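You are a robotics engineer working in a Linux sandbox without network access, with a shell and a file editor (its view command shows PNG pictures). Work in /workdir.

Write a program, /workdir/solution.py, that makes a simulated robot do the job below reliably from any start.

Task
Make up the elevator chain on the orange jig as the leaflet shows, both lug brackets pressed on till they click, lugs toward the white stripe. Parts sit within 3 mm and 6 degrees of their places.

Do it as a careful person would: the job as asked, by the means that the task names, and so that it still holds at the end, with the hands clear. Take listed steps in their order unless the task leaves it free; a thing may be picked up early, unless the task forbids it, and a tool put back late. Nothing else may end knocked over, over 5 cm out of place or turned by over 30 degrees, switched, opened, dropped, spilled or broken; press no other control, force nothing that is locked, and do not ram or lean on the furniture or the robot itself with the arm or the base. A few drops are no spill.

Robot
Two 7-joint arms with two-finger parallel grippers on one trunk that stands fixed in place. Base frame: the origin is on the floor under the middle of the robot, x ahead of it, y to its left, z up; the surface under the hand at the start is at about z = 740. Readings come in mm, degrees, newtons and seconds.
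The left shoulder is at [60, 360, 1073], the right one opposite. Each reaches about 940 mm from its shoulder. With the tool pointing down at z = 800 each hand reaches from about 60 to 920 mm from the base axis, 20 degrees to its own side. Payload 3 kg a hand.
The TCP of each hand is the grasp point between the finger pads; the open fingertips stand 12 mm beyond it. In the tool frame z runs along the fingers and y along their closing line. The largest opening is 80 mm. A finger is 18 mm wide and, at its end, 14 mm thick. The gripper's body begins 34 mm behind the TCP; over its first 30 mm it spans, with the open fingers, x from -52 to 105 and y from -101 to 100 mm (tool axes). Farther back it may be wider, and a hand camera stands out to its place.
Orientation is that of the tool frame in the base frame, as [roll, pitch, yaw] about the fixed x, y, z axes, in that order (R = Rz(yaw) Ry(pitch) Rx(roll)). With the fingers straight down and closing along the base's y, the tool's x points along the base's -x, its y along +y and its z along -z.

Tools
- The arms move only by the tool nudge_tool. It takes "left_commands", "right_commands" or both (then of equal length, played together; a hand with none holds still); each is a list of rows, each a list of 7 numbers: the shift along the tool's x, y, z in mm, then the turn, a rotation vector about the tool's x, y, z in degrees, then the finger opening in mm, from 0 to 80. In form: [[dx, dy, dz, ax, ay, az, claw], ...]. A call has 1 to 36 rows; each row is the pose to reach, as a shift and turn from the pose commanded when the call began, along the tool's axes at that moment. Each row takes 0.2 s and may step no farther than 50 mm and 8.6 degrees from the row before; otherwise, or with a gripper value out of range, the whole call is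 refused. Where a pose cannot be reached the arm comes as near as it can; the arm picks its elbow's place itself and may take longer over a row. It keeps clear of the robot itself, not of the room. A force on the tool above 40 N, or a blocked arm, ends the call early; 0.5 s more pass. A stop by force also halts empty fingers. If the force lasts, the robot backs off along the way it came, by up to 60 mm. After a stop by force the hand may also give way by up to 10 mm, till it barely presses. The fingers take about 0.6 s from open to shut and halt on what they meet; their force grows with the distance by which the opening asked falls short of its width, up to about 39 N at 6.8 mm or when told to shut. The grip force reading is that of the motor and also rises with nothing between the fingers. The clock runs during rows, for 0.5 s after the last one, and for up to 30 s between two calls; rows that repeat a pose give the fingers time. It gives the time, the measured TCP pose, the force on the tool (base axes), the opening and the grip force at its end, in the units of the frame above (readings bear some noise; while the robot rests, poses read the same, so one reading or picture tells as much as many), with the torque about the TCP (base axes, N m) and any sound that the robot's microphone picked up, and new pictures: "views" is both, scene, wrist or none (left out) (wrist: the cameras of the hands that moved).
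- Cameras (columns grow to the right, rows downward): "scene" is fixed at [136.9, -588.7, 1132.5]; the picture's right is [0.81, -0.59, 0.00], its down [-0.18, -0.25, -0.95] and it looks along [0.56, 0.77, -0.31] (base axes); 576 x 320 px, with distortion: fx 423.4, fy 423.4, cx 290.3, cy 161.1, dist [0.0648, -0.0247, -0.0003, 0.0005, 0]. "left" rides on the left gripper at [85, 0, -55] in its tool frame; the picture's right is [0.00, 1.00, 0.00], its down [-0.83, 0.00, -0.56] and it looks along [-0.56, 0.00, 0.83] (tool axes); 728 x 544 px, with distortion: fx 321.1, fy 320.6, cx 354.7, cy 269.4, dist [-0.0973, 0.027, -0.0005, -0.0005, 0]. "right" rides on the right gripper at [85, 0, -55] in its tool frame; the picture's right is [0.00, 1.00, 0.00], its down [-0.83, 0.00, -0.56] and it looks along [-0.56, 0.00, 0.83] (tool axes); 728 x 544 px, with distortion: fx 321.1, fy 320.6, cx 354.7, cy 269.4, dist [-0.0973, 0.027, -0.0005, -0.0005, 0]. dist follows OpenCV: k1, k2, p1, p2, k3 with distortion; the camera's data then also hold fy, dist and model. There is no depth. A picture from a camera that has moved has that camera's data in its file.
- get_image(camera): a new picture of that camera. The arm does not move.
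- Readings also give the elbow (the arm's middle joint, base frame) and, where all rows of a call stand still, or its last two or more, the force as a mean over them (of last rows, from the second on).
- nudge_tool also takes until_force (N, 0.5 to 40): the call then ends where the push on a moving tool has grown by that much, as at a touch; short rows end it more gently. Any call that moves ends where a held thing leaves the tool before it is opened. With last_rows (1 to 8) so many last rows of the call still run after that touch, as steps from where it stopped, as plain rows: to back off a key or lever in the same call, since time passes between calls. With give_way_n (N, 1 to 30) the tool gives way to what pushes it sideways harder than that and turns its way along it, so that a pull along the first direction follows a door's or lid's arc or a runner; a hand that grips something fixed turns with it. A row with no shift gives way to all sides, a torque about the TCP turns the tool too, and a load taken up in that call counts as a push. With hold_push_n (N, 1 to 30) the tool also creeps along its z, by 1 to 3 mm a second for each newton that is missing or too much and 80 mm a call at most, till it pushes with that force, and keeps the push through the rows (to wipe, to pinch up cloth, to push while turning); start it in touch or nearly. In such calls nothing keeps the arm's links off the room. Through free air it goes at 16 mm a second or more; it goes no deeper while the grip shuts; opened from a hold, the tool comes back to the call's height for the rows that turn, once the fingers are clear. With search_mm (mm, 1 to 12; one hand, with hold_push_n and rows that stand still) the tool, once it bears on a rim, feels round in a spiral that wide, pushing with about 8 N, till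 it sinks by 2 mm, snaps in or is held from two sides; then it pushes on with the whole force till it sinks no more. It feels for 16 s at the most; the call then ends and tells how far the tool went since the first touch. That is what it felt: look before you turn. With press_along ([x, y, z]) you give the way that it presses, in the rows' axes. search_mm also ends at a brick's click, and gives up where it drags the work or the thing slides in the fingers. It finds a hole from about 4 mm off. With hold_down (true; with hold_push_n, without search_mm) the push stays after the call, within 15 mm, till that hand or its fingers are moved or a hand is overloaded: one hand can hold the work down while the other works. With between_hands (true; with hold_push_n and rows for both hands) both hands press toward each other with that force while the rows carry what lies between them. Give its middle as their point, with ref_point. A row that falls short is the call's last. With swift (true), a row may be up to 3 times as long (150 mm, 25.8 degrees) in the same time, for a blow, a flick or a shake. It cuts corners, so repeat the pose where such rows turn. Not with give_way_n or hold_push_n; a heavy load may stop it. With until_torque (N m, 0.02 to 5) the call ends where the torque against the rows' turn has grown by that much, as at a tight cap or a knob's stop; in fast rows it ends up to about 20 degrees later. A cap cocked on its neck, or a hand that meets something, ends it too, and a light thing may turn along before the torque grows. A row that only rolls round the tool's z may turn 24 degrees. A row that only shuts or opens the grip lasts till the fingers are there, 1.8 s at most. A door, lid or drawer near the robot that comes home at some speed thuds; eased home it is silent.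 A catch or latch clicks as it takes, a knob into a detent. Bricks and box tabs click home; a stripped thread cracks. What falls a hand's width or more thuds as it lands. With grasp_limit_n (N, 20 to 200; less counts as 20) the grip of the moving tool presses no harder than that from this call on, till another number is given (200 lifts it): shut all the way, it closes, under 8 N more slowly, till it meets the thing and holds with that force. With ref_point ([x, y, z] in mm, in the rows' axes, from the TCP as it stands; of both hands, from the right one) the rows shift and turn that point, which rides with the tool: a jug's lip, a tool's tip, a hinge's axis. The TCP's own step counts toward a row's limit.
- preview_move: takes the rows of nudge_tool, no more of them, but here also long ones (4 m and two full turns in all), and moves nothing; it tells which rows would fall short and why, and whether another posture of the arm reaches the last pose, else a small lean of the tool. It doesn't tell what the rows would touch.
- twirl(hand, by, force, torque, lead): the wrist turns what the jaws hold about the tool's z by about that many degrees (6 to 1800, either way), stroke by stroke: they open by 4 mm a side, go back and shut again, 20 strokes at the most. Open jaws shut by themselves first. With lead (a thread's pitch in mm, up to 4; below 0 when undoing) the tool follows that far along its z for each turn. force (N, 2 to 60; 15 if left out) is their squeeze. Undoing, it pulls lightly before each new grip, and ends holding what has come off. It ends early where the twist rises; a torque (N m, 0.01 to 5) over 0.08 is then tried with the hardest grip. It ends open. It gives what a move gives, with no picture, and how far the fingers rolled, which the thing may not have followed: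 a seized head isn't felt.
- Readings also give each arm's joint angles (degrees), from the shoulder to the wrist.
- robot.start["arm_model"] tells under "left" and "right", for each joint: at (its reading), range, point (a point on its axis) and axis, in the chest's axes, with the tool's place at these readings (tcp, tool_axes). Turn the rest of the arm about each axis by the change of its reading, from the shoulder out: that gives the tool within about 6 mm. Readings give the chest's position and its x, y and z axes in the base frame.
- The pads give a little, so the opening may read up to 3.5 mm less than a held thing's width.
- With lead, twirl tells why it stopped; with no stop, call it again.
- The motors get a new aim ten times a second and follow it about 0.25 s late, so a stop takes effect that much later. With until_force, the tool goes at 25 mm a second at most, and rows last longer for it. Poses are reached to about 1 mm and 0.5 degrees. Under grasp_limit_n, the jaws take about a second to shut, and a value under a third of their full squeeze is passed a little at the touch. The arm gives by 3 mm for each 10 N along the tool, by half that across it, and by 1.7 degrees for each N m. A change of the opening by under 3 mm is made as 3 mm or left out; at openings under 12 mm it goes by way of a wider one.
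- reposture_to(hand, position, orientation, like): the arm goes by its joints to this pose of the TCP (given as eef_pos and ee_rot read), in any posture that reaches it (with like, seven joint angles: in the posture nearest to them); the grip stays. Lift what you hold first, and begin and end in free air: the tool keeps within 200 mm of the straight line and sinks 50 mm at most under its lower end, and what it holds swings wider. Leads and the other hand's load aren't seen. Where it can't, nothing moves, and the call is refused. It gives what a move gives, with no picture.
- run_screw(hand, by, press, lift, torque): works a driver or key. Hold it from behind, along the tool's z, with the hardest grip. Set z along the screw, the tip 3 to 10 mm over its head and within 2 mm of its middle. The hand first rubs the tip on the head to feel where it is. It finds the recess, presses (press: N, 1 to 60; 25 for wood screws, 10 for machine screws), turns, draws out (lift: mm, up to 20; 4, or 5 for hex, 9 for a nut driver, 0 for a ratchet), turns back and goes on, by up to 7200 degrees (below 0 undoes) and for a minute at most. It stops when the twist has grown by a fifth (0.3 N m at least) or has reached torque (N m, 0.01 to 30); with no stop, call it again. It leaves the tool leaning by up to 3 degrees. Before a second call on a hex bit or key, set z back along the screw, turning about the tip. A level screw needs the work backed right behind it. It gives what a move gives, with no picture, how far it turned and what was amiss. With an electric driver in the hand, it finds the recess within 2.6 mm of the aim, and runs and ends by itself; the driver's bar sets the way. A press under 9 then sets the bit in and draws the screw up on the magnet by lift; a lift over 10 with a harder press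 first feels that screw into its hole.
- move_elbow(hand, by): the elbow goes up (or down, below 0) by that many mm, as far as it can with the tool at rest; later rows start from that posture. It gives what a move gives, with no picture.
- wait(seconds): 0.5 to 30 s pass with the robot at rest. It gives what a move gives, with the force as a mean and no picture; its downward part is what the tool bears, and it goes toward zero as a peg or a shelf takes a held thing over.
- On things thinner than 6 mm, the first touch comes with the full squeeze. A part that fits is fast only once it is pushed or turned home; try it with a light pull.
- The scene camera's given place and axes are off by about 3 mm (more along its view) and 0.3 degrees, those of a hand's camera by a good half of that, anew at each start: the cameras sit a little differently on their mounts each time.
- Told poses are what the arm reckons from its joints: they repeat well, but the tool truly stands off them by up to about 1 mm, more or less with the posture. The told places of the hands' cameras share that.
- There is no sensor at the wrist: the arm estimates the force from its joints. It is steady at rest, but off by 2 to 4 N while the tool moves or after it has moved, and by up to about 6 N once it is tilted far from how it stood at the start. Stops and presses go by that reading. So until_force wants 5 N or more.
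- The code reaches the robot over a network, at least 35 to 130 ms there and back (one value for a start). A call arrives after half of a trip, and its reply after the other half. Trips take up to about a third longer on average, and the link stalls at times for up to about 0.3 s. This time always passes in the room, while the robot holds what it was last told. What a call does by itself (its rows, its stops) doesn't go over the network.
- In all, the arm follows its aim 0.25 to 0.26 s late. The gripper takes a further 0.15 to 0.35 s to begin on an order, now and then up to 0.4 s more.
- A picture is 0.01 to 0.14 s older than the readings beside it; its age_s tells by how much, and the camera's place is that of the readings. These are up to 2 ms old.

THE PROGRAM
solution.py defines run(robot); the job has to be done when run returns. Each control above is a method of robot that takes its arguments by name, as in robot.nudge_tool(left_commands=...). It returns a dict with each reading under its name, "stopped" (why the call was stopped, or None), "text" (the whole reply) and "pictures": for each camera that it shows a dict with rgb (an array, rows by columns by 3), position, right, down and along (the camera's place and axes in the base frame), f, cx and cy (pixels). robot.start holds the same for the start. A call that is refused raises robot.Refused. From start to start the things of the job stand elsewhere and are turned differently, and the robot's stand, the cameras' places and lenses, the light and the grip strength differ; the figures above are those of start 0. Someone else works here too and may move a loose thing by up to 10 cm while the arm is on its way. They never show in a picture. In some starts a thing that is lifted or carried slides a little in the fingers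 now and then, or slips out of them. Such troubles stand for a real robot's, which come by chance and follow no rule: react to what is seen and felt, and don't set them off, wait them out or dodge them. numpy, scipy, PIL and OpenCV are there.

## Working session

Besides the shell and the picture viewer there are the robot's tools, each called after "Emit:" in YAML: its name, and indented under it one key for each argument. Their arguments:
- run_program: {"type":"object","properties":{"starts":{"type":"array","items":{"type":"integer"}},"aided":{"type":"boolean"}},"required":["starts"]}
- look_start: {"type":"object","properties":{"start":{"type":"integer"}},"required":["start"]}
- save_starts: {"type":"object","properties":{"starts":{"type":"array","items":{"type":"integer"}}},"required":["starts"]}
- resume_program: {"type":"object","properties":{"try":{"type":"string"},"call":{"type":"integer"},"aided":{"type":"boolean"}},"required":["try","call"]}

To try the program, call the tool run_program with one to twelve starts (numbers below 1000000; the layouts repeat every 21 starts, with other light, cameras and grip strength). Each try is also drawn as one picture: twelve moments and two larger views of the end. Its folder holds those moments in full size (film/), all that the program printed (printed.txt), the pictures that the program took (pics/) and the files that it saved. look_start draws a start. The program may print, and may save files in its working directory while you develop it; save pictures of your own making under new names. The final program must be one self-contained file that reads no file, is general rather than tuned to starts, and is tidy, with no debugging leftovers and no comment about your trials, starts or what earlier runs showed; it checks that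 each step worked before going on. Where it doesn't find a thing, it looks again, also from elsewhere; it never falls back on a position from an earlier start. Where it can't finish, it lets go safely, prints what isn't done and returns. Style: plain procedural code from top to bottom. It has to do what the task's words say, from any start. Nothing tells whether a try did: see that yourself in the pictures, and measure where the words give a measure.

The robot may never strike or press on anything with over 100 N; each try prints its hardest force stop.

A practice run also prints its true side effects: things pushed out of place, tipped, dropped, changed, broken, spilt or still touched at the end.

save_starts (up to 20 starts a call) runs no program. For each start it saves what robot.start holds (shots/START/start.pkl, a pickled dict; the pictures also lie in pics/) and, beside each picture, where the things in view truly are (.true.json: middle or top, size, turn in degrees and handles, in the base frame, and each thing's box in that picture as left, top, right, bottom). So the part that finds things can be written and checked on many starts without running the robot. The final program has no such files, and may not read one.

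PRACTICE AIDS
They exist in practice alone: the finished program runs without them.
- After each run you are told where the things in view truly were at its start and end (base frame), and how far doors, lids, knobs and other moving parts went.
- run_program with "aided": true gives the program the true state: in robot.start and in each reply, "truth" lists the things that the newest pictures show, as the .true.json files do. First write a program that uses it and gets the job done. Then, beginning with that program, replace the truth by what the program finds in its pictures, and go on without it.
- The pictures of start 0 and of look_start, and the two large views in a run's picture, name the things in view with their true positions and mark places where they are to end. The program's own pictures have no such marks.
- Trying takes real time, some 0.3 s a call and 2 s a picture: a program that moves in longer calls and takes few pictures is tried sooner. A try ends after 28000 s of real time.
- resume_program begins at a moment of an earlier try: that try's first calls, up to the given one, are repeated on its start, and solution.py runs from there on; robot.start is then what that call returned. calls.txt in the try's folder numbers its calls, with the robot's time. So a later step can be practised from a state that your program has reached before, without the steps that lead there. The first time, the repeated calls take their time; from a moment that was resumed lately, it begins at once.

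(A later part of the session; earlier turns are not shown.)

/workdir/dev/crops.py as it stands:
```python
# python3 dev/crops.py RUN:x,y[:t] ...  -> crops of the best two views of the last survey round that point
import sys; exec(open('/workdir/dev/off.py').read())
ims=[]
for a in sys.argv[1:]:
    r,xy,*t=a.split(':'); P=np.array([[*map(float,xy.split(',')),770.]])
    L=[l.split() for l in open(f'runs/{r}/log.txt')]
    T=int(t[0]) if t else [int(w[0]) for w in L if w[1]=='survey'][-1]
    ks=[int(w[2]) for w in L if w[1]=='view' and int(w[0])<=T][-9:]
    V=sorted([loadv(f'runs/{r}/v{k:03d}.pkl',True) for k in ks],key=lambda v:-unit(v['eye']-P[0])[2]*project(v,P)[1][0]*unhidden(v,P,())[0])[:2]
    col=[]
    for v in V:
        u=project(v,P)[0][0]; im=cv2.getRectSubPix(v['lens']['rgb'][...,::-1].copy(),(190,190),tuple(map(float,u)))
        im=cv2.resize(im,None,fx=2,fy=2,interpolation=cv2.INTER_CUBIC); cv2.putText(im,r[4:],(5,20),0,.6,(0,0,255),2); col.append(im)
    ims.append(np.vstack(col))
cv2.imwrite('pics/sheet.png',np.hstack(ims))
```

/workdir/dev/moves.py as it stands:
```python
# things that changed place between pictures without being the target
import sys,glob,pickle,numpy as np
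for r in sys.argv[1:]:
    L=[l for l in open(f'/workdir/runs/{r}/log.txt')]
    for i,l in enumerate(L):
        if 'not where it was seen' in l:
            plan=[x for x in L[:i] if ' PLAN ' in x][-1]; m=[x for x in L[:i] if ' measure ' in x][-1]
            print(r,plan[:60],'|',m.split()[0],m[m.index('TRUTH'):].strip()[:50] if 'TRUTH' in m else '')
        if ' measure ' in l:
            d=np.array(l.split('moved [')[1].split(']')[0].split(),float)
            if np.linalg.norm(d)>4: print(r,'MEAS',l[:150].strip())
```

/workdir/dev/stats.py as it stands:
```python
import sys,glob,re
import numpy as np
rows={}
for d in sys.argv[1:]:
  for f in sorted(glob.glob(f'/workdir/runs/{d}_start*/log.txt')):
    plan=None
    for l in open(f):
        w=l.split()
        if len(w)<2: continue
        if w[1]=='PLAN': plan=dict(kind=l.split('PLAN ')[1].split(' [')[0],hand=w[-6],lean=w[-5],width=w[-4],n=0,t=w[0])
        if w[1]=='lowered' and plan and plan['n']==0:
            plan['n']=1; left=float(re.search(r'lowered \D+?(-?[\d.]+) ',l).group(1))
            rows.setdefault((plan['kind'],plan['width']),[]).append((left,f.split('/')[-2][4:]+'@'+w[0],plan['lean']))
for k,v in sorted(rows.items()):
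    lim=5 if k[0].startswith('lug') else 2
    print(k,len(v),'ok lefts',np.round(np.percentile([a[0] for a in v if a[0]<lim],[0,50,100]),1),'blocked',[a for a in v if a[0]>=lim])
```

Emit:
run_program:
  starts: [43,44,45,46,48,49,52,54,56,58,59,60]
  aided: true

```text
start 43: the program ran to its end; ended at 1187 s after 593 calls; force stops 0; side effects: none; picture: runs/016_start43/film.png
truly, at the start (base frame, mm): pin link middle [576.0, 269.0, 773.0], turned 43.0 degrees; pin link middle [763.0, 210.0, 773.0], turned -90.0 degrees; bush link middle [883.0, 31.0, 765.0], turned -115.0 degrees; inner sidebar middle [704.0, -330.0, 768.0], turned -90.0 degrees; bush link middle [706.0, 299.0, 768.0], turned 5.0 degrees; inner sidebar middle [648.0, -330.0, 768.0], turned -90.0 degrees; bush link middle [568.0, 42.0, 768.0], turned -93.0 degrees; inner sidebar middle [690.0, -200.0, 768.0], turned -90.0 degrees; chain roller middle [858.0, 238.0, 763.0], turned 139.0 degrees; chain roller middle [545.0, -143.0, 756.0], turned 115.0 degrees; chain roller middle [634.0, 69.0, 763.0], turned -105.0 degrees; chain roller middle [849.0, -113.0, 763.0], turned -32.0 degrees; chain roller middle [620.0, -165.0, 763.0], turned -90.0 degrees; chain roller middle [569.0, -247.0, 763.0], turned -177.0 degrees; lug bracket middle [825.0, -330.0, 781.0], turned -90.0 degrees; lug bracket middle [763.0, -330.0, 781.0], turned -90.0 degrees
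truly, at the end (base frame, mm): pin link middle [769.0, 2.0, 785.0], turned 90.0 degrees; pin link middle [769.0, -124.0, 785.0], turned 90.0 degrees; bush link middle [769.0, -61.0, 784.0], turned 90.0 degrees; inner sidebar middle [769.0, -188.0, 795.0], turned -90.0 degrees; bush link middle [769.0, -188.0, 784.0], turned 90.0 degrees; inner sidebar middle [769.0, -61.0, 795.0], turned -90.0 degrees; bush link middle [769.0, 65.0, 784.0], turned -91.0 degrees; inner sidebar middle [769.0, 66.0, 795.0], turned -91.0 degrees; chain roller middle [769.0, 97.0, 783.0], turned 53.0 degrees; chain roller middle [769.0, -92.0, 783.0], turned -125.0 degrees; chain roller middle [769.0, 34.0, 783.0], turned 96.0 degrees; chain roller middle [769.0, -29.0, 783.0], turned -76.0 degrees; chain roller middle [768.0, -157.0, 783.0], turned 114.0 degrees; chain roller middle [769.0, -220.0, 783.0], turned 16.0 degrees; lug bracket middle [769.0, 2.0, 813.0], turned -90.0 degrees; lug bracket middle [769.0, -124.0, 813.0], turned -90.0 degrees
The chain is made up.

start 44: the program ran to its end; ended at 887 s after 498 calls; force stops 0; side effects: none; picture: runs/016_start44/film.png
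truly, at the start (base frame, mm): pin link middle [860.0, 385.0, 773.0], turned 42.0 degrees; pin link middle [763.0, 310.0, 773.0], turned -90.0 degrees; bush link middle [704.0, 310.0, 768.0], turned -90.0 degrees; inner sidebar middle [704.0, -230.0, 768.0], turned -90.0 degrees; bush link middle [622.0, 392.0, 768.0], turned -13.0 degrees; inner sidebar middle [648.0, -230.0, 768.0], turned -90.0 degrees; bush link middle [847.0, 285.0, 768.0], turned -179.0 degrees; inner sidebar middle [690.0, -100.0, 768.0], turned -90.0 degrees; chain roller middle [588.0, 230.0, 763.0], turned 178.0 degrees; chain roller middle [595.0, 293.0, 763.0], turned 88.0 degrees; chain roller middle [844.0, 211.0, 763.0], turned -38.0 degrees; chain roller middle [840.0, 111.0, 763.0], turned 10.0 degrees; chain roller middle [566.0, -253.0, 763.0], turned -99.0 degrees; chain roller middle [553.0, 150.0, 758.0], turned 72.0 degrees; lug bracket middle [825.0, -230.0, 781.0], turned -90.0 degrees; lug bracket middle [763.0, -230.0, 781.0], turned -90.0 degrees
truly, at the end (base frame, mm): pin link middle [770.0, 104.0, 785.0], turned 90.0 degrees; pin link middle [770.0, -23.0, 785.0], turned -90.0 degrees; bush link middle [770.0, -87.0, 784.0], turned -90.0 degrees; inner sidebar middle [770.0, -87.0, 795.0], turned -90.0 degrees; bush link middle [770.0, 167.0, 784.0], turned -90.0 degrees; inner sidebar middle [770.0, 40.0, 795.0], turned -90.0 degrees; bush link middle [770.0, 40.0, 784.0], turned 90.0 degrees; inner sidebar middle [770.0, 167.0, 795.0], turned -90.0 degrees; chain roller middle [770.0, 198.0, 783.0], turned 10.0 degrees; chain roller middle [770.0, 72.0, 783.0], turned 152.0 degrees; chain roller middle [770.0, 135.0, 783.0], turned 3.0 degrees; chain roller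 middle [770.0, -55.0, 783.0], turned -3.0 degrees; chain roller middle [770.0, -118.0, 783.0], turned 100.0 degrees; chain roller middle [770.0, 8.0, 783.0], turned -141.0 degrees; lug bracket middle [770.0, -23.0, 813.0], turned -90.0 degrees; lug bracket middle [770.0, 104.0, 813.0], turned -90.0 degrees
The chain is made up.

start 45: the program ran to its end; ended at 1525 s after 682 calls; force stops 0; side effects: none; picture: runs/016_start45/film.png
truly, at the start (base frame, mm): pin link middle [890.0, 206.0, 769.0], turned -63.0 degrees; pin link middle [763.0, 310.0, 773.0], turned -90.0 degrees; bush link middle [874.0, 376.0, 768.0], turned 165.0 degrees; inner sidebar middle [704.0, -230.0, 768.0], turned -90.0 degrees; bush link middle [718.0, 415.0, 760.0], turned 180.0 degrees; inner sidebar middle [648.0, -230.0, 768.0], turned -90.0 degrees; bush link middle [659.0, 149.0, 768.0], turned 7.0 degrees; inner sidebar middle [690.0, -100.0, 768.0], turned -90.0 degrees; chain roller middle [620.0, 215.0, 763.0], turned -90.0 degrees; chain roller middle [554.0, 160.0, 758.0], turned 130.0 degrees; chain roller middle [554.0, 294.0, 758.0], turned -114.0 degrees; chain roller middle [620.0, 5.0, 763.0], turned -90.0 degrees; chain roller middle [555.0, -111.0, 758.0], turned 18.0 degrees; chain roller middle [842.0, 40.0, 763.0], turned 77.0 degrees; lug bracket middle [825.0, -230.0, 781.0], turned -90.0 degrees; lug bracket middle [763.0, -230.0, 781.0], turned -90.0 degrees
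truly, at the end (base frame, mm): pin link middle [770.0, -24.0, 785.0], turned -91.0 degrees; pin link middle [770.0, 104.0, 785.0], turned -90.0 degrees; bush link middle [771.0, 40.0, 784.0], turned 91.0 degrees; inner sidebar middle [771.0, 40.0, 795.0], turned -89.0 degrees; bush link middle [770.0, 167.0, 784.0], turned -90.0 degrees; inner sidebar middle [770.0, -87.0, 795.0], turned -89.0 degrees; bush link middle [770.0, -88.0, 784.0], turned 91.0 degrees; inner sidebar middle [770.0, 167.0, 795.0], turned -90.0 degrees; chain roller middle [770.0, 135.0, 783.0], turned 27.0 degrees; chain roller middle [771.0, 72.0, 783.0], turned -30.0 degrees; chain roller middle [769.0, -56.0, 783.0], turned 93.0 degrees; chain roller middle [771.0, -119.0, 783.0], turned 120.0 degrees; chain roller middle [771.0, 8.0, 783.0], turned 77.0 degrees; lug bracket middle [770.0, 104.0, 813.0], turned -90.0 degrees; lug bracket middle [850.0, -122.0, 768.0], turned -90.0 degrees
Not done: a lug bracket lies where no hand can take it. Parts not yet on the jig: {'pin link': 0, 'bush link': 0, 'roller': 0, 'sidebar': 0, 'lug bracket': 1}

start 46: the program ran to its end; ended at 1283 s after 666 calls; force stops 0; side effects: none; picture: runs/016_start46/film.png
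truly, at the start (base frame, mm): pin link middle [825.0, 360.0, 773.0], turned -90.0 degrees; pin link middle [900.0, 411.0, 767.0], turned 122.0 degrees; bush link middle [697.0, 461.0, 764.0], turned 153.0 degrees; inner sidebar middle [704.0, -180.0, 768.0], turned -90.0 degrees; bush link middle [550.0, 314.0, 760.0], turned 90.0 degrees; inner sidebar middle [648.0, -180.0, 768.0], turned -90.0 degrees; bush link middle [863.0, 77.0, 768.0], turned -155.0 degrees; inner sidebar middle [690.0, -50.0, 768.0], turned -90.0 degrees; chain roller middle [683.0, 222.0, 763.0], turned -38.0 degrees; chain roller middle [553.0, 161.0, 758.0], turned -102.0 degrees; chain roller middle [548.0, 44.0, 756.0], turned 162.0 degrees; chain roller middle [856.0, 274.0, 763.0], turned 90.0 degrees; chain roller middle [627.0, -72.0, 763.0], turned 129.0 degrees; chain roller middle [593.0, -147.0, 763.0], turned 169.0 degrees; lug bracket middle [825.0, -180.0, 781.0], turned -90.0 degrees; lug bracket middle [763.0, -180.0, 781.0], turned -90.0 degrees
truly, at the end (base frame, mm): pin link middle [769.0, 26.0, 785.0], turned -90.0 degrees; pin link middle [769.0, 153.0, 785.0], turned 90.0 degrees; bush link middle [769.0, 217.0, 784.0], turned 90.0 degrees; inner sidebar middle [769.0, 90.0, 795.0], turned -90.0 degrees; bush link middle [769.0, 90.0, 784.0], turned -90.0 degrees; inner sidebar middle [770.0, -37.0, 795.0], turned -89.0 degrees; bush link middle [770.0, -37.0, 784.0], turned -89.0 degrees; inner sidebar middle [770.0, 217.0, 795.0], turned -90.0 degrees; chain roller middle [770.0, 185.0, 783.0], turned 116.0 degrees; chain roller middle [769.0, 121.0, 783.0], turned -40.0 degrees; chain roller middle [769.0, 58.0, 783.0], turned -61.0 degrees; chain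 roller middle [770.0, 249.0, 783.0], turned 49.0 degrees; chain roller middle [769.0, -6.0, 783.0], turned 122.0 degrees; chain roller middle [771.0, -69.0, 783.0], turned -51.0 degrees; lug bracket middle [769.0, 153.0, 813.0], turned -90.0 degrees; lug bracket middle [769.0, 26.0, 813.0], turned -90.0 degrees
The chain is made up.

start 48: the program ran to its end; ended at 986 s after 547 calls; force stops 0; side effects: none; picture: runs/016_start48/film.png
truly, at the start (base frame, mm): pin link middle [874.0, 202.0, 773.0], turned -136.0 degrees; pin link middle [898.0, 362.0, 759.0], turned 98.0 degrees; bush link middle [704.0, 410.0, 768.0], turned -90.0 degrees; inner sidebar middle [704.0, -130.0, 768.0], turned -90.0 degrees; bush link middle [652.0, 410.0, 768.0], turned -90.0 degrees; inner sidebar middle [648.0, -130.0, 768.0], turned -90.0 degrees; bush link middle [642.0, 279.0, 768.0], turned -118.0 degrees; inner sidebar middle [690.0, 0.0, 768.0], turned -90.0 degrees; chain roller middle [579.0, 401.0, 763.0], turned 11.0 degrees; chain roller middle [834.0, 494.0, 763.0], turned -141.0 degrees; chain roller middle [555.0, 312.0, 758.0], turned 102.0 degrees; chain roller middle [549.0, 137.0, 757.0], turned -112.0 degrees; chain roller middle [566.0, -93.0, 763.0], turned -113.0 degrees; chain roller middle [595.0, -204.0, 763.0], turned -163.0 degrees; lug bracket middle [825.0, -130.0, 781.0], turned -90.0 degrees; lug bracket middle [763.0, -130.0, 781.0], turned -90.0 degrees
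truly, at the end (base frame, mm): pin link middle [769.0, 76.0, 785.0], turned -90.0 degrees; pin link middle [770.0, 203.0, 785.0], turned 90.0 degrees; bush link middle [771.0, 266.0, 784.0], turned -90.0 degrees; inner sidebar middle [770.0, 140.0, 795.0], turned -91.0 degrees; bush link middle [769.0, 13.0, 784.0], turned -89.0 degrees; inner sidebar middle [770.0, 13.0, 795.0], turned -89.0 degrees; bush link middle [770.0, 139.0, 784.0], turned -91.0 degrees; inner sidebar middle [771.0, 267.0, 795.0], turned -90.0 degrees; chain roller middle [769.0, 108.0, 783.0], turned -34.0 degrees; chain roller middle [771.0, 298.0, 783.0], turned -80.0 degrees; chain roller middle [771.0, 235.0, 783.0], turned -2.0 degrees; chain roller middle [770.0, 171.0, 783.0], turned 141.0 degrees; chain roller middle [769.0, 44.0, 783.0], turned -39.0 degrees; chain roller middle [770.0, -19.0, 783.0], turned 90.0 degrees; lug bracket middle [769.0, 76.0, 813.0], turned -90.0 degrees; lug bracket middle [770.0, 203.0, 813.0], turned -90.0 degrees
The chain is made up.

start 49: the program ran to its end; ended at 1528 s after 742 calls; force stops 0; side effects: none; picture: runs/016_start49/film.png
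truly, at the start (base frame, mm): pin link middle [857.0, 269.0, 773.0], turned -133.0 degrees; pin link middle [572.0, 360.0, 773.0], turned -50.0 degrees; bush link middle [735.0, 397.0, 768.0], turned 28.0 degrees; inner sidebar middle [704.0, -230.0, 768.0], turned -90.0 degrees; bush link middle [544.0, 198.0, 754.0], turned 87.0 degrees; inner sidebar middle [648.0, -230.0, 768.0], turned -90.0 degrees; bush link middle [855.0, 84.0, 768.0], turned -74.0 degrees; inner sidebar middle [690.0, -100.0, 768.0], turned -90.0 degrees; chain roller middle [642.0, 180.0, 763.0], turned -47.0 degrees; chain roller middle [860.0, -7.0, 763.0], turned -45.0 degrees; chain roller middle [553.0, -103.0, 758.0], turned -60.0 degrees; chain roller middle [547.0, 29.0, 756.0], turned -127.0 degrees; chain roller middle [588.0, -204.0, 763.0], turned 28.0 degrees; chain roller middle [620.0, -135.0, 763.0], turned -90.0 degrees; lug bracket middle [825.0, -230.0, 781.0], turned -90.0 degrees; lug bracket middle [763.0, -230.0, 781.0], turned -90.0 degrees
truly, at the end (base frame, mm): pin link middle [769.0, -24.0, 785.0], turned -90.0 degrees; pin link middle [769.0, 103.0, 785.0], turned -90.0 degrees; bush link middle [769.0, 166.0, 784.0], turned 90.0 degrees; inner sidebar middle [770.0, -87.0, 795.0], turned -89.0 degrees; bush link middle [769.0, -87.0, 784.0], turned -89.0 degrees; inner sidebar middle [769.0, 39.0, 795.0], turned -90.0 degrees; bush link middle [769.0, 39.0, 784.0], turned -90.0 degrees; inner sidebar middle [770.0, 166.0, 795.0], turned -90.0 degrees; chain roller middle [770.0, 198.0, 783.0], turned 147.0 degrees; chain roller middle [769.0, 71.0, 783.0], turned -60.0 degrees; chain roller middle [769.0, 8.0, 783.0], turned 94.0 degrees; chain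 roller middle [769.0, 135.0, 783.0], turned 140.0 degrees; chain roller middle [770.0, -119.0, 783.0], turned -139.0 degrees; chain roller middle [769.0, -56.0, 783.0], turned 163.0 degrees; lug bracket middle [769.0, -24.0, 813.0], turned -90.0 degrees; lug bracket middle [769.0, 103.0, 813.0], turned -90.0 degrees
The chain is made up.

start 52: the program ran to its end; ended at 1161 s after 599 calls; force stops 0; side effects: none; picture: runs/016_start52/film.png
truly, at the start (base frame, mm): pin link middle [698.0, 366.0, 768.0], turned -159.0 degrees; pin link middle [895.0, 122.0, 759.0], turned -98.0 degrees; bush link middle [870.0, 221.0, 768.0], turned 178.0 degrees; inner sidebar middle [704.0, -280.0, 768.0], turned -90.0 degrees; bush link middle [835.0, 356.0, 766.0], turned 132.0 degrees; inner sidebar middle [648.0, -280.0, 768.0], turned -90.0 degrees; bush link middle [861.0, -2.0, 768.0], turned 99.0 degrees; inner sidebar middle [690.0, -150.0, 768.0], turned -90.0 degrees; chain roller middle [587.0, 151.0, 763.0], turned 72.0 degrees; chain roller middle [555.0, -155.0, 759.0], turned 76.0 degrees; chain roller middle [549.0, -78.0, 757.0], turned 173.0 degrees; chain roller middle [703.0, 153.0, 763.0], turned -177.0 degrees; chain roller middle [550.0, -13.0, 757.0], turned -23.0 degrees; chain roller middle [806.0, -381.0, 758.0], turned 111.0 degrees; lug bracket middle [825.0, -280.0, 781.0], turned -90.0 degrees; lug bracket middle [763.0, -280.0, 781.0], turned -90.0 degrees
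truly, at the end (base frame, mm): pin link middle [770.0, 53.0, 785.0], turned 90.0 degrees; pin link middle [771.0, -74.0, 785.0], turned -90.0 degrees; bush link middle [770.0, -11.0, 784.0], turned 91.0 degrees; inner sidebar middle [771.0, -138.0, 795.0], turned -90.0 degrees; bush link middle [770.0, 116.0, 784.0], turned 90.0 degrees; inner sidebar middle [770.0, -11.0, 795.0], turned -89.0 degrees; bush link middle [771.0, -138.0, 784.0], turned 90.0 degrees; inner sidebar middle [770.0, 117.0, 795.0], turned 90.0 degrees; chain roller middle [770.0, 85.0, 783.0], turned 136.0 degrees; chain roller middle [771.0, -106.0, 783.0], turned -135.0 degrees; chain roller middle [771.0, -43.0, 783.0], turned 64.0 degrees; chain roller middle [770.0, 148.0, 783.0], turned 28.0 degrees; chain roller middle [770.0, 21.0, 783.0], turned 164.0 degrees; chain roller middle [771.0, -170.0, 783.0], turned -29.0 degrees; lug bracket middle [770.0, 53.0, 813.0], turned -90.0 degrees; lug bracket middle [771.0, -74.0, 813.0], turned -90.0 degrees
The chain is made up.

start 54: the program ran to its end; ended at 1330 s after 680 calls; force stops 0; side effects: none; picture: runs/016_start54/film.png
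truly, at the start (base frame, mm): pin link middle [852.0, 276.0, 773.0], turned -127.0 degrees; pin link middle [891.0, 105.0, 768.0], turned 113.0 degrees; bush link middle [640.0, 387.0, 768.0], turned -1.0 degrees; inner sidebar middle [704.0, -230.0, 768.0], turned -90.0 degrees; bush link middle [544.0, 229.0, 754.0], turned -92.0 degrees; inner sidebar middle [648.0, -230.0, 768.0], turned -90.0 degrees; bush link middle [546.0, 26.0, 754.0], turned 92.0 degrees; inner sidebar middle [690.0, -100.0, 768.0], turned -90.0 degrees; chain roller middle [573.0, 326.0, 763.0], turned 164.0 degrees; chain roller middle [686.0, 193.0, 763.0], turned 149.0 degrees; chain roller middle [857.0, -37.0, 763.0], turned 64.0 degrees; chain roller middle [546.0, -97.0, 756.0], turned 2.0 degrees; chain roller middle [556.0, -160.0, 759.0], turned 17.0 degrees; chain roller middle [755.0, -332.0, 758.0], turned 28.0 degrees; lug bracket middle [825.0, -230.0, 781.0], turned -90.0 degrees; lug bracket middle [763.0, -230.0, 781.0], turned -90.0 degrees
truly, at the end (base frame, mm): pin link middle [769.0, 104.0, 785.0], turned -89.0 degrees; pin link middle [769.0, -24.0, 785.0], turned 89.0 degrees; bush link middle [768.0, 167.0, 784.0], turned -91.0 degrees; inner sidebar middle [770.0, -88.0, 795.0], turned -89.0 degrees; bush link middle [769.0, 40.0, 784.0], turned 90.0 degrees; inner sidebar middle [770.0, 40.0, 795.0], turned -90.0 degrees; bush link middle [770.0, -88.0, 784.0], turned 91.0 degrees; inner sidebar middle [768.0, 168.0, 795.0], turned -91.0 degrees; chain roller middle [768.0, 136.0, 783.0], turned 6.0 degrees; chain roller middle [769.0, 199.0, 783.0], turned -99.0 degrees; chain roller middle [770.0, 72.0, 783.0], turned 49.0 degrees; chain roller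 middle [770.0, 9.0, 783.0], turned -119.0 degrees; chain roller middle [769.0, -56.0, 783.0], turned -67.0 degrees; chain roller middle [770.0, -120.0, 783.0], turned 94.0 degrees; lug bracket middle [769.0, 104.0, 813.0], turned -89.0 degrees; lug bracket middle [769.0, -24.0, 813.0], turned -91.0 degrees
The chain is made up.

start 56: the program ran to its end; ended at 1119 s after 582 calls; force stops 0; side effects: none; picture: runs/016_start56/film.png
truly, at the start (base frame, mm): pin link middle [855.0, 305.0, 773.0], turned 6.0 degrees; pin link middle [578.0, 188.0, 773.0], turned 109.0 degrees; bush link middle [712.0, 356.0, 766.0], turned -82.0 degrees; inner sidebar middle [704.0, -280.0, 768.0], turned -90.0 degrees; bush link middle [594.0, 319.0, 768.0], turned 96.0 degrees; inner sidebar middle [648.0, -280.0, 768.0], turned -90.0 degrees; bush link middle [545.0, -13.0, 762.0], turned 110.0 degrees; inner sidebar middle [690.0, -150.0, 768.0], turned -90.0 degrees; chain roller middle [647.0, 139.0, 763.0], turned -103.0 degrees; chain roller middle [849.0, 183.0, 763.0], turned 98.0 degrees; chain roller middle [862.0, -27.0, 763.0], turned -157.0 degrees; chain roller middle [578.0, -192.0, 763.0], turned -8.0 degrees; chain roller middle [620.0, -115.0, 763.0], turned -90.0 degrees; chain roller middle [838.0, -156.0, 763.0], turned -120.0 degrees; lug bracket middle [825.0, -280.0, 781.0], turned -90.0 degrees; lug bracket middle [763.0, -280.0, 781.0], turned -90.0 degrees
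truly, at the end (base frame, mm): pin link middle [770.0, -74.0, 785.0], turned -90.0 degrees; pin link middle [770.0, 53.0, 785.0], turned 91.0 degrees; bush link middle [770.0, 116.0, 784.0], turned -90.0 degrees; inner sidebar middle [771.0, -137.0, 795.0], turned -90.0 degrees; bush link middle [770.0, -11.0, 784.0], turned -91.0 degrees; inner sidebar middle [771.0, -11.0, 795.0], turned -91.0 degrees; bush link middle [771.0, -138.0, 784.0], turned 90.0 degrees; inner sidebar middle [770.0, 116.0, 795.0], turned -90.0 degrees; chain roller middle [770.0, 84.0, 783.0], turned -122.0 degrees; chain roller middle [769.0, 148.0, 783.0], turned -8.0 degrees; chain roller middle [771.0, 21.0, 783.0], turned 159.0 degrees; chain roller middle [771.0, -169.0, 783.0], turned -106.0 degrees; chain roller middle [770.0, -43.0, 783.0], turned 139.0 degrees; chain roller middle [770.0, -106.0, 783.0], turned -167.0 degrees; lug bracket middle [770.0, 53.0, 813.0], turned -89.0 degrees; lug bracket middle [770.0, -74.0, 813.0], turned -90.0 degrees
The chain is made up.

start 58: the program ran to its end; ended at 994 s after 561 calls; force stops 0; side effects: none; picture: runs/016_start58/film.png
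truly, at the start (base frame, mm): pin link middle [576.0, 233.0, 773.0], turned -50.0 degrees; pin link middle [871.0, 297.0, 773.0], turned 92.0 degrees; bush link middle [704.0, 210.0, 768.0], turned -90.0 degrees; inner sidebar middle [704.0, -330.0, 768.0], turned -90.0 degrees; bush link middle [715.0, 314.0, 763.0], turned -154.0 degrees; inner sidebar middle [648.0, -330.0, 768.0], turned -90.0 degrees; bush link middle [859.0, -75.0, 768.0], turned -109.0 degrees; inner sidebar middle [690.0, -200.0, 768.0], turned -90.0 degrees; chain roller middle [542.0, 128.0, 749.0], turned -173.0 degrees; chain roller middle [620.0, 45.0, 763.0], turned -90.0 degrees; chain roller middle [545.0, -1.0, 749.0], turned 70.0 degrees; chain roller middle [636.0, 110.0, 763.0], turned 108.0 degrees; chain roller middle [557.0, -286.0, 759.0], turned -124.0 degrees; chain roller middle [555.0, -76.0, 758.0], turned -98.0 degrees; lug bracket middle [825.0, -330.0, 781.0], turned -90.0 degrees; lug bracket middle [763.0, -330.0, 781.0], turned -90.0 degrees
truly, at the end (base frame, mm): pin link middle [770.0, -124.0, 785.0], turned -90.0 degrees; pin link middle [769.0, 3.0, 785.0], turned 90.0 degrees; bush link middle [769.0, -61.0, 784.0], turned 91.0 degrees; inner sidebar middle [770.0, -187.0, 795.0], turned -89.0 degrees; bush link middle [769.0, 66.0, 784.0], turned 89.0 degrees; inner sidebar middle [769.0, -61.0, 795.0], turned -89.0 degrees; bush link middle [770.0, -187.0, 784.0], turned -90.0 degrees; inner sidebar middle [769.0, 66.0, 795.0], turned -91.0 degrees; chain roller middle [769.0, 98.0, 783.0], turned -3.0 degrees; chain roller middle [769.0, -29.0, 783.0], turned 108.0 degrees; chain roller middle [770.0, -93.0, 783.0], turned -167.0 degrees; chain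 roller middle [769.0, 35.0, 783.0], turned -173.0 degrees; chain roller middle [771.0, -219.0, 783.0], turned -179.0 degrees; chain roller middle [770.0, -156.0, 783.0], turned 154.0 degrees; lug bracket middle [769.0, 3.0, 813.0], turned -90.0 degrees; lug bracket middle [770.0, -124.0, 813.0], turned -90.0 degrees
The chain is made up.

start 59: the program ran to its end; ended at 1139 s after 622 calls; force stops 0; side effects: none; picture: runs/016_start59/film.png
truly, at the start (base frame, mm): pin link middle [850.0, 369.0, 773.0], turned 106.0 degrees; pin link middle [872.0, 170.0, 773.0], turned -19.0 degrees; bush link middle [546.0, 230.0, 754.0], turned -90.0 degrees; inner sidebar middle [704.0, -230.0, 768.0], turned -90.0 degrees; bush link middle [592.0, 372.0, 768.0], turned -90.0 degrees; inner sidebar middle [648.0, -230.0, 768.0], turned -90.0 degrees; bush link middle [856.0, 33.0, 768.0], turned -48.0 degrees; inner sidebar middle [690.0, -100.0, 768.0], turned -90.0 degrees; chain roller middle [615.0, 204.0, 763.0], turned -11.0 degrees; chain roller middle [620.0, 145.0, 763.0], turned -90.0 degrees; chain roller middle [555.0, 25.0, 758.0], turned 52.0 degrees; chain roller middle [597.0, -225.0, 763.0], turned 176.0 degrees; chain roller middle [545.0, 108.0, 756.0], turned 64.0 degrees; chain roller middle [638.0, -99.0, 763.0], turned 2.0 degrees; lug bracket middle [825.0, -230.0, 781.0], turned -90.0 degrees; lug bracket middle [763.0, -230.0, 781.0], turned -90.0 degrees
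truly, at the end (base frame, mm): pin link middle [769.0, 103.0, 785.0], turned 91.0 degrees; pin link middle [769.0, -25.0, 785.0], turned -89.0 degrees; bush link middle [769.0, 39.0, 784.0], turned -91.0 degrees; inner sidebar middle [769.0, 39.0, 795.0], turned -91.0 degrees; bush link middle [769.0, 166.0, 784.0], turned -91.0 degrees; inner sidebar middle [770.0, -88.0, 795.0], turned -89.0 degrees; bush link middle [770.0, -88.0, 784.0], turned -89.0 degrees; inner sidebar middle [769.0, 167.0, 795.0], turned -90.0 degrees; chain roller middle [770.0, 198.0, 783.0], turned 108.0 degrees; chain roller middle [768.0, 8.0, 783.0], turned -87.0 degrees; chain roller middle [770.0, 71.0, 783.0], turned -90.0 degrees; chain roller middle [771.0, -119.0, 783.0], turned -65.0 degrees; chain roller middle [769.0, 135.0, 783.0], turned -12.0 degrees; chain roller middle [770.0, -57.0, 783.0], turned -119.0 degrees; lug bracket middle [769.0, 103.0, 813.0], turned -89.0 degrees; lug bracket middle [769.0, -25.0, 813.0], turned -89.0 degrees
The chain is made up.

start 60: the program ran to its end; ended at 1335 s after 669 calls; force stops 1, the hardest at 47 N; side effects: none; picture: runs/016_start60/film.png
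truly, at the start (base frame, mm): pin link middle [855.0, 231.0, 773.0], turned 44.0 degrees; pin link middle [870.0, 66.0, 773.0], turned -155.0 degrees; bush link middle [704.0, 210.0, 768.0], turned -90.0 degrees; inner sidebar middle [704.0, -330.0, 768.0], turned -90.0 degrees; bush link middle [682.0, 314.0, 762.0], turned 166.0 degrees; inner sidebar middle [648.0, -330.0, 768.0], turned -90.0 degrees; bush link middle [690.0, 80.0, 768.0], turned -90.0 degrees; inner sidebar middle [690.0, -200.0, 768.0], turned -90.0 degrees; chain roller middle [858.0, -40.0, 763.0], turned 113.0 degrees; chain roller middle [846.0, -162.0, 763.0], turned -10.0 degrees; chain roller middle [626.0, -187.0, 763.0], turned -162.0 degrees; chain roller middle [556.0, -336.0, 759.0], turned -92.0 degrees; chain roller middle [545.0, -227.0, 749.0], turned 6.0 degrees; chain roller middle [691.0, -417.0, 763.0], turned 11.0 degrees; lug bracket middle [825.0, -330.0, 781.0], turned -90.0 degrees; lug bracket middle [763.0, -330.0, 781.0], turned -90.0 degrees
truly, at the end (base frame, mm): pin link middle [769.0, -123.0, 785.0], turned 90.0 degrees; pin link middle [769.0, 3.0, 785.0], turned 91.0 degrees; bush link middle [769.0, -60.0, 784.0], turned 89.0 degrees; inner sidebar middle [770.0, -187.0, 795.0], turned -90.0 degrees; bush link middle [769.0, 66.0, 784.0], turned 89.0 degrees; inner sidebar middle [769.0, -60.0, 795.0], turned -91.0 degrees; bush link middle [770.0, -187.0, 784.0], turned -90.0 degrees; inner sidebar middle [770.0, 66.0, 795.0], turned -91.0 degrees; chain roller middle [770.0, 98.0, 783.0], turned 97.0 degrees; chain roller middle [768.0, 35.0, 783.0], turned 1.0 degrees; chain roller middle [770.0, -28.0, 783.0], turned 56.0 degrees; chain roller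 middle [769.0, -156.0, 783.0], turned -3.0 degrees; chain roller middle [769.0, -92.0, 783.0], turned 123.0 degrees; chain roller middle [770.0, -219.0, 783.0], turned 127.0 degrees; lug bracket middle [769.0, 3.0, 813.0], turned -90.0 degrees; lug bracket middle [769.0, -123.0, 813.0], turned -90.0 degrees
The chain is made up.
```

```bash
cd /workdir; for r in runs/016_*; do echo "== $r $(grep CHECKPOINT $r/log.txt | tail -1)"; grep -E "SETBACK|SLIDE|no plan| stop (left|right) [^t]" $r/log.txt | cut -c1-170; grep -E " pressed | left .* clicks" $r/log.txt | awk '{printf "%s; ", $0} END{print ""}' | cut -c1-260; done; python3 dev/stats.py 016 | cut -c1-400
```

```text
== runs/016_start43 1120 CHECKPOINT 20 real 1779 MB 375
219 SETBACK a bush link slipped out of the fingers [706.5 298.3 823.8]
306 SETBACK a bush link slipped out of the fingers [716.5 277.9 861.2]
613 SETBACK PRACTICE DROP roller [759.2  11.3 838.6]
748 SETBACK a roller slipped out of the fingers [ 542.8 -143.4  812.6]
1065 left 0.52 clicks 1; 1115 left 0.71 clicks 1; 1138 pressed -11 0.83 0.73 clicks 1; 1159 pressed 11 0.83 0.63 clicks 1; 1171 pressed -11 1.01 0.81 clicks 1; 1182 pressed 11 1.01 0.91 clicks 1; 
== runs/016_start44 820 CHECKPOINT 18 real 1190 MB 383
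201 SETBACK PRACTICE DROP bush link [660.4  38.7 838.2]
347 SETBACK a roller slipped out of the fingers [751.6 178.9 839.5]
778 left 0.34 clicks 1; 815 left 0.52 clicks 1; 839 pressed -11 0.75 0.65 clicks 1; 850 pressed 11 0.95 0.75 clicks 1; 870 pressed -11 0.64 0.54 clicks 1; 881 pressed 11 0.49 0.49 clicks 1; 
== runs/016_start45 805 CHECKPOINT 14 real 1269 MB 377
500 SETBACK a sidebar slipped out of the fingers [770.4 167.1 821.7]
564 SETBACK PRACTICE DROP sidebar [620.9  -0.1 781.9]
694 SETBACK PRACTICE DROP lug bracket [651.1 -20.6 826.7]
826 SETBACK PRACTICE DROP lug bracket [793.6 -86.7 842.3]
866 no plan lug bracket [ 799.61 -162.17  767.51] y-102.0 t89.0
866 SLIDE lug bracket [ 799.61 -162.17  767.51] y-102.0 t89.0 right [ 811.14 -162.33  796.45] y-45.0 t160.0 [35.7  27.39  0.  ]
909 SETBACK a lug bracket lies where no hand can take it [ 846.2 -135.2  797.6]
951 no plan lug bracket [ 834.99 -134.47  767.78] y-102.2 t89.4
951 SLIDE lug bracket [ 834.99 -134.47  767.78] y-102.2 t89.4 right [ 845.44 -138.65  796.71] y-165.0 t160.0 [ -3.26 -24.79  -0.  ]
996 SETBACK a lug bracket lies where no hand can take it [ 841.9 -162.1  797.3]
1036 no plan lug bracket [ 830.49 -159.37  767.53] y-102.2 t89.4
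1036 SLIDE lug bracket [ 830.49 -159.37  767.53] y-102.2 t89.4 right [ 840.94 -161.43  791.68] y-15.0 t160.0 [ 3.26 24.79  0.  ]
1080 SETBACK a lug bracket lies where no hand can take it [ 840.2 -138.5  774.2]
1125 no plan lug bracket [ 832.99 -140.72  767.56] y-105.0 t89.4
1125 SLIDE lug bracket [ 832.99 -140.72  767.56] y-105.0 t89.4 right [ 843.13 -144.55  796.43] y180.0 t160.0 [ -3.26 -24.79  -0.  ]
1170 SETBACK a lug bracket lies where no hand can take it [ 839.  -167.7  797.5]
1209 no plan lug bracket [ 829.19 -164.52  767.97] y-104.8 t89.4
1209 SLIDE lug bracket [ 829.19 -164.52  767.97] y-104.8 t89.4 right [ 839.49 -167.22  792.1 ] y-15.0 t160.0 [ 3.26 24.79  0.  ]
1255 SETBACK a lug bracket lies where no hand can take it [ 838.5 -144.5  774.2]
1298 no plan lug bracket [ 830.99 -145.35  767.64] y-104.9 t89.3
1298 SLIDE lug bracket [ 830.99 -145.35  767.64] y-104.9 t89.3 right [ 841.14 -149.14  796.49] y180.0 t160.0 [ 3.26 24.79  0.  ]
1344 SETBACK a lug bracket lies where no hand can take it [ 839.7 -127.3  774.1]
1384 no plan lug bracket [ 826.67 -124.46  768.05] y-90.3 t89.3
1384 SLIDE lug bracket [ 826.67 -124.46  768.05] y-90.3 t89.3 right [ 837.31 -124.54  792.24] y180.0 t160.0 [  9.57 -23.1    0.  ]
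1430 SETBACK a lug bracket lies where no hand can take it [ 840.6 -147.5  774.2]
1471 no plan lug bracket [ 833.22 -144.53  768.06] y-90.7 t89.1
1471 SLIDE lug bracket [ 833.22 -144.53  768.06] y-90.7 t89.1 right [ 843.86 -144.71  789.81] y180.0 t160.0 [ 3.26 24.79  0.  ]
1516 SETBACK a lug bracket lies where no hand can take it [ 843.5 -121.9  774.2]
800 left 0.2 clicks 1; 
== runs/016_start46 1227 CHECKPOINT 19 real 1757 MB 372
251 SETBACK PRACTICE DROP bush link [773.2 -42.6 854.2]
345 SETBACK PRACTICE DROP bush link [662.    8.2 865.8]
532 SETBACK PRACTICE DROP roller [660.8 195.6 833.2]
589 SETBACK a roller is not where it was seen [672.4 179.2 817.4]
682 SETBACK a roller slipped out of the fingers [550.  161.2 813.3]
761 SETBACK PRACTICE DROP roller [639.9 154.  833.6]
991 SETBACK a sidebar slipped out of the fingers [658.6 -81.  811.3]
1186 left 0.46 clicks 1; 1223 left 0.29 clicks 1; 1245 pressed -11 1.05 0.95 clicks 1; 1256 pressed 11 0.95 0.85 clicks 1; 1267 pressed -11 0.82 0.72 clicks 1; 1277 pressed 11 1.08 0.68 clicks 1; 
== runs/016_start48 928 CHECKPOINT 18 real 1310 MB 377
208 SETBACK PRACTICE DROP bush link [722.8 140.4 836.9]
368 SETBACK PRACTICE DROP roller [660.4 209.9 838.3]
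465 SETBACK PRACTICE DROP roller [757.2 149.6 838.8]
813 SETBACK a lug bracket is not where it was seen [659.    0.2 822.4]
886 left 0.57 clicks 1; 925 left 0.52 clicks 1; 948 pressed -11 0.82 0.72 clicks 1; 959 pressed 11 0.52 0.42 clicks 1; 970 pressed -11 0.72 0.62 clicks 1; 980 pressed 11 0.78 0.68 clicks 1; 
== runs/016_start49 1464 CHECKPOINT 19 real 2648 MB 482
144 SETBACK PRACTICE DROP pin link [722.8 -49.3 824.3]
427 SETBACK PRACTICE DROP bush link [662.8 105.2 837.8]
487 SETBACK a bush link is not where it was seen [618.2 139.8 817.3]
592 SETBACK PRACTICE DROP bush link [772.6 -96.6 837.1]
822 SETBACK a bush link does not lie level on the board [615.   86.3 784.4]
938 SETBACK PRACTICE DROP bush link [689.   -1.7 830.8]
1426 left 0.4 clicks 1; 1460 left 0.39 clicks 1; 1483 pressed -11 1.07 0.97 clicks 1; 1493 pressed 11 0.87 0.77 clicks 1; 1512 pressed -11 1.28 0.78 clicks 1; 1522 pressed 11 1.02 0.82 clicks 1; 
== runs/016_start52 1095 CHECKPOINT 18 real 1665 MB 353
528 SETBACK a sidebar slipped out of the fingers [743.7 117.8 840. ]
564 no plan sidebar [716.1 116.2 754. ] y89.5 t0.0
600 no plan sidebar [716.1 116.2 754. ] y89.5 t0.0
624 no plan sidebar [716.1 116.2 754. ] y89.5 t0.0
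624 SLIDE sidebar [716.1 116.2 754. ] y89.5 t0.0 left [716.1 116.2 770. ] y180.0 t180.0 [-64.44   8.48   0.  ]
645 SETBACK a sidebar lies where no hand can take it [652.7 123.9 770.4]
709 SETBACK a sidebar slipped out of the fingers [717.9 116.8 838.4]
880 SETBACK PRACTICE DROP lug bracket [783.  -74.7 826.7]
1008 SETBACK PRACTICE DROP lug bracket [659.3 -21.5 838.9]
852 left 0.52 clicks 1; 1091 left 0.27 clicks 1; 1115 pressed -11 1.06 0.96 clicks 1; 1126 pressed 11 0.86 0.76 clicks 1; 1144 pressed -11 0.34 0.24 clicks 1; 1156 pressed 11 0.48 0.18 clicks 1; 
== runs/016_start54 1257 CHECKPOINT 20 real 1708 MB 382
106 SETBACK a pin link is not where it was seen [859.6 301.1 828.8]
318 SETBACK a bush link slipped out of the fingers [619.9 108.9 838.9]
467 SETBACK PRACTICE DROP roller [757.8 176.  839. ]
647 SETBACK a roller slipped out of the fingers [856.6 -38.  827.5]
780 SETBACK PRACTICE DROP roller [ 620.3 -107.   834.3]
849 SETBACK a roller slipped out of the fingers [ 617.2 -101.2  825.7]
988 SETBACK a sidebar slipped out of the fingers [640.9  93.1 836. ]
1215 left 0.68 clicks 1; 1252 left 0.54 clicks 1; 1274 pressed -11 0.34 0.14 clicks 1; 1285 pressed 11 0.14 0.04 clicks 1; 1306 pressed -11 1.05 1.15 clicks 1; 1321 pressed 11 0.89 0.79 clicks 1; 
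== runs/016_start56 1054 CHECKPOINT 19 real 1641 MB 389
107 SETBACK a pin link is not where it was seen [848.7 304.5 823.4]
185 SETBACK PRACTICE DROP pin link [770.   79.1 815.1]
403 SETBACK PRACTICE DROP bush link [689.3 152.6 838.6]
756 SETBACK PRACTICE DROP roller [ 771.5 -193.9  838.9]
1009 left 0.67 clicks 1; 1050 left 0.6 clicks 1; 1073 pressed -11 0.75 0.35 clicks 1; 1083 pressed 11 0.65 0.45 clicks 1; 1103 pressed -11 0.86 0.66 clicks 1; 1113 pressed 11 0.7 0.7 clicks 1; 
== runs/016_start58 928 CHECKPOINT 17 real 1267 MB 369
298 SETBACK PRACTICE DROP roller [764.3 123.6 838.2]
377 SETBACK PRACTICE DROP roller [768.9 113.4 833.2]
446 SETBACK PRACTICE DROP roller [750.6 132.8 830. ]
512 SETBACK PRACTICE DROP roller [747.2 110.3 841.7]
894 left 0.18 clicks 1; 924 left 0.47 clicks 1; 948 pressed -11 0.5 0.6 clicks 1; 968 pressed 11 1.1 1.0 clicks 1; 979 pressed -11 1.17 0.87 clicks 1; 989 pressed 11 1.07 0.97 clicks 1; 
== runs/016_start59 1074 CHECKPOINT 20 real 1556 MB 367
254 SETBACK PRACTICE DROP bush link [697.6  25.7 837.3]
409 SETBACK PRACTICE DROP roller [640.5 124.2 834.9]
479 SETBACK PRACTICE DROP roller [753.5 115.5 838.7]
740 SETBACK PRACTICE DROP sidebar [795.8 166.5 839. ]
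773 no plan sidebar [724.95 165.98 758.37] y89.7 t13.2
803 no plan sidebar [724.95 165.98 758.37] y89.7 t13.2
834 no plan sidebar [724.95 165.98 758.37] y89.7 t13.2
865 no plan sidebar [724.95 165.98 758.37] y89.7 t13.2
865 SLIDE sidebar [724.95 165.98 758.37] y89.7 t13.2 left [720.32 153.97 774.85] y180.0 t160.0 [-84.27  11.09   0.  ]
889 SETBACK a sidebar lies where no hand can take it [635.1 166.  772.3]
1027 left 0.44 clicks 1; 1069 left 0.31 clicks 1; 1092 pressed -11 0.6 0.5 clicks 1; 1103 pressed 11 0.6 0.4 clicks 1; 1123 pressed -11 0.7 0.5 clicks 1; 1133 pressed 11 0.75 0.65 clicks 1; 
== runs/016_start60 1267 CHECKPOINT 19 real 1898 MB 404
109 SETBACK a pin link is not where it was seen [864.7 257.9 828.2]
188 SETBACK PRACTICE DROP pin link [772.1   6.9 842.4]
318 SETBACK PRACTICE DROP pin link [768.9 -27.2 797.6]
867 SETBACK PRACTICE DROP sidebar [770.5 -62.  821. ]
910 no plan sidebar [709.76 -62.23 754.  ] y88.3 t0.0
947 no plan sidebar [709.76 -62.23 754.  ] y88.3 t0.0
947 SLIDE sidebar [709.76 -62.23 754.  ] y88.3 t0.0 right [709.76 -62.23 770.  ] y180.0 t180.0 [-64.44   8.48   0.  ]
964 SETBACK a sidebar lies where no hand can take it [645.6 -54.8 770.9]
1032 SETBACK PRACTICE DROP sidebar [746.1 -59.3 834.4]
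1074 no plan sidebar [693.   -57.38 754.  ] y88.9 t0.0
1074 SLIDE sidebar [693.   -57.38 754.  ] y88.9 t0.0 right [693.   -57.38 770.  ] y180.0 t180.0 [-44.62   5.87   0.  ]
1102 SETBACK a sidebar lies where no hand can take it [648.9 -51.7 770.9]
1212 left 0.42 clicks 1; 1263 left 0.42 clicks 1; 1287 pressed -11 0.53 0.63 clicks 1; 1307 pressed 11 1.43 1.23 clicks 1; 1318 pressed -11 1.43 1.43 clicks 1; 1329 pressed 11 1.53 1.33 clicks 1; 
('bush link', '15.0') 17 ok lefts [-0.4 -0.1  0.3] blocked [(8.96, 'start52@279', '-30')]
('bush link', '29.0') 19 ok lefts [-0.1  0.1  0.9] blocked [(10.02, 'start43@428', '0'), (9.41, 'start54@289', '0'), (9.87, 'start59@190', '0'), (9.7, 'start60@583', '0')]
('lug bracket', '4.0') 20 ok lefts [1.5 1.8 4.7] blocked [(5.12, 'start43@1052', '15'), (5.41, 'start43@1091', '0'), (5.6, 'start49@1408', '0'), (5.5, 'start56@1037', '5'), (6.08, 'start58@882', '15'), (7.91, 'start59@1060', '10'), (5.22, 'start60@1238', '0')]
('lug bracket', '44.0') 3 ok lefts [2.2 3.5 4.8] blocked [(6.37, 'start56@995', '20')]
('pin link', '73.0') 19 ok lefts [-0.2  0.1  0.3] blocked [(3.74, 'start43@186', '0'), (3.84, 'start52@164', '-35'), (3.82, 'start58@122', '15')]
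('pin link', '9.5') 5 ok lefts [-0.5 -0.2  0.2] blocked [(4.26, 'start49@360', '5')]
('roller', '39.7') 72 ok lefts [-0.4  0.3  1.6] blocked [(21.74, 'start43@892', '0')]
('sidebar', '29.0') 35 ok lefts [-0.7  0.   0.4] blocked [(2.2, 'start43@985', '0'), (4.03, 'start44@673', '0'), (4.3, 'start49@1317', '0')]
```

```bash
cd /workdir; grep -h -B3 -A3 -E "above 40|force on the tool (was|rose|exceed)|push .* [a-z]+ .*row" runs/016_start60/log.txt | cut -c1-260 | head -30; grep -h TEXT runs/016_*/log.txt | sed -E 's/^[0-9]+ //; s/[0-9.-]+/N/g' | cut -c1-150 | sort | uniq -c | sort -rn | head -20; python3 dev/moves.py 016_start46 016_start48 016_start49 016_start54 016_start56 016_start60 | cut -c1-200
```

```text
583 stop right touch [  0.11  -0.48 -11.2 ] [-2.8, 0.6, -3.3]
583 lowered bush link 9.7 [ 0.48 -0.05  9.7 ] [-2.8, 0.6, -3.3] stretch 648.96
594 TEXT the right tool went since the first touch: [-1.4, -1.0, -0.1] // stopped in row 5 (right hand): it sank and bears again, or is held from two sides; the commanded pose is now the measured one
594 push 8 {'search_mm': 3} [ 769.6 -187.7  783.3] [-3.2, -0.7, -0.6] stopped in row 5 (right hand): it sank and bears again, or is held from two sides; the commanded pose is now the measured one
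595 left 0.1
599 view 83
599 seated? bush link 0.68 229 1.77 TRUTH [769.0, -187.0, 784.0] y-89.0 t0 d[ 1.6   0.01 -0.59]
     23 TEXT heard: snap
      9 TEXT the right tool went since the first touch: [N, N, N] // stopped in row N (right hand): it sank and bears again, or is held from two sides; the co
      9 TEXT stopped in row N (left hand): the held thing left the tool; the commanded pose is now the measured one
      7 TEXT the left tool went since the first touch: [N, N, N] // stopped in row N (left hand): it sank and bears again, or is held from two sides; the comm
      4 TEXT stopped in row N (right hand): the held thing left the tool; the commanded pose is now the measured one
      2 TEXT the right tool went since the first touch: [N, N, N]
      1 TEXT the left tool went since the first touch: [N, N, N]
      1 TEXT stopped in row N (left hand): the force on the tool passed its limit at N N (the readings are from after the stop); the commanded pose is now the
016_start46 MEAS 454 measure bush link [650.36  55.82 754.04] y178.6 t0.1 moved [0.01 5.64 0.1 ] 0.73 531 TRUTH [650.0, 55.0, 768.0] y179.0 t0 d[ 0.34  0.8  -0.61]
016_start46 566 PLAN roller [660.25 202.85 754.  ] y7.5 t0.0 -> [770.23  | 589 TRUTH [593.0, 232.0, 763.0] y-1.0 t0 d[ 67.58 -28.
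016_start48 MEAS 813 measure lug bracket [615.82   1.1  753.76] y-90.2 t1.7 moved [-4.25  1.31 -0.22] 0.19 432 TRUTH [634.0, 57.0, 769.0] y-88.0 t0 d[-17.77 -56.08  -0
016_start48 798 PLAN lug bracket [620.07  -0.22 753.98] y-90.0 t0.0 -> [ | 813 TRUTH [634.0, 57.0, 769.0] y-88.0 t0 d[-17.77 -56.
016_start49 463 PLAN bush link [617.32 113.74 754.  ] y-1.2 t0.0 -> [770 | 487 TRUTH [622.0, 21.0, 768.0] y-178.0 t0 d[-3.47 92.5
016_start54 76 PLAN pin link [851.71 275.29 754.  ] y53.6 t0.0 -> [769.8 | 106 TRUTH [782.0, 319.0, 773.0] y-129.0 t0 d[ 67.73 -4
016_start56 MEAS 107 measure pin link [852.68 311.23 755.28] y3.0 t4.3 moved [-2.04  6.57  1.28] 0.16 433 TRUTH [803.0, 278.0, 773.0] y4.0 t0 d[50.8  32.34  1.13]
016_start56 73 PLAN pin link [854.72 304.66 754.  ] y6.4 t0.0 -> [770.07 | 107 TRUTH [803.0, 278.0, 773.0] y4.0 t0 d[50.8  32.34 
016_start56 MEAS 860 measure roller [624.3   -2.21 754.13] y62.4 t1.2 moved [ 4.24 -2.11  0.13] 0.64 282 TRUTH [625.0, -2.0, 763.0] y121.0 t0 d[-0.53 -0.15  0.13]
016_start60 MEAS 109 measure pin link [854.96 230.   758.62] y40.1 t4.8 moved [-0.48 -0.3   4.62] 0.13 435 TRUTH [780.0, 240.0, 773.0] y49.0 t0 d[75.1  -8.42  4.45]
016_start60 78 PLAN pin link [855.44 230.3  754.  ] y43.8 t0.0 -> [770.2 | 109 TRUTH [780.0, 240.0, 773.0] y49.0 t0 d[75.1  -8.42
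```

```bash
cd /workdir; OMP_NUM_THREADS=1 python3 dev/crops.py 016_start45:810,-162:866 016_start45:845,-135:951 016_start59:725,166:773 016_start49:772,-96:680
```

```text
(no output)
```

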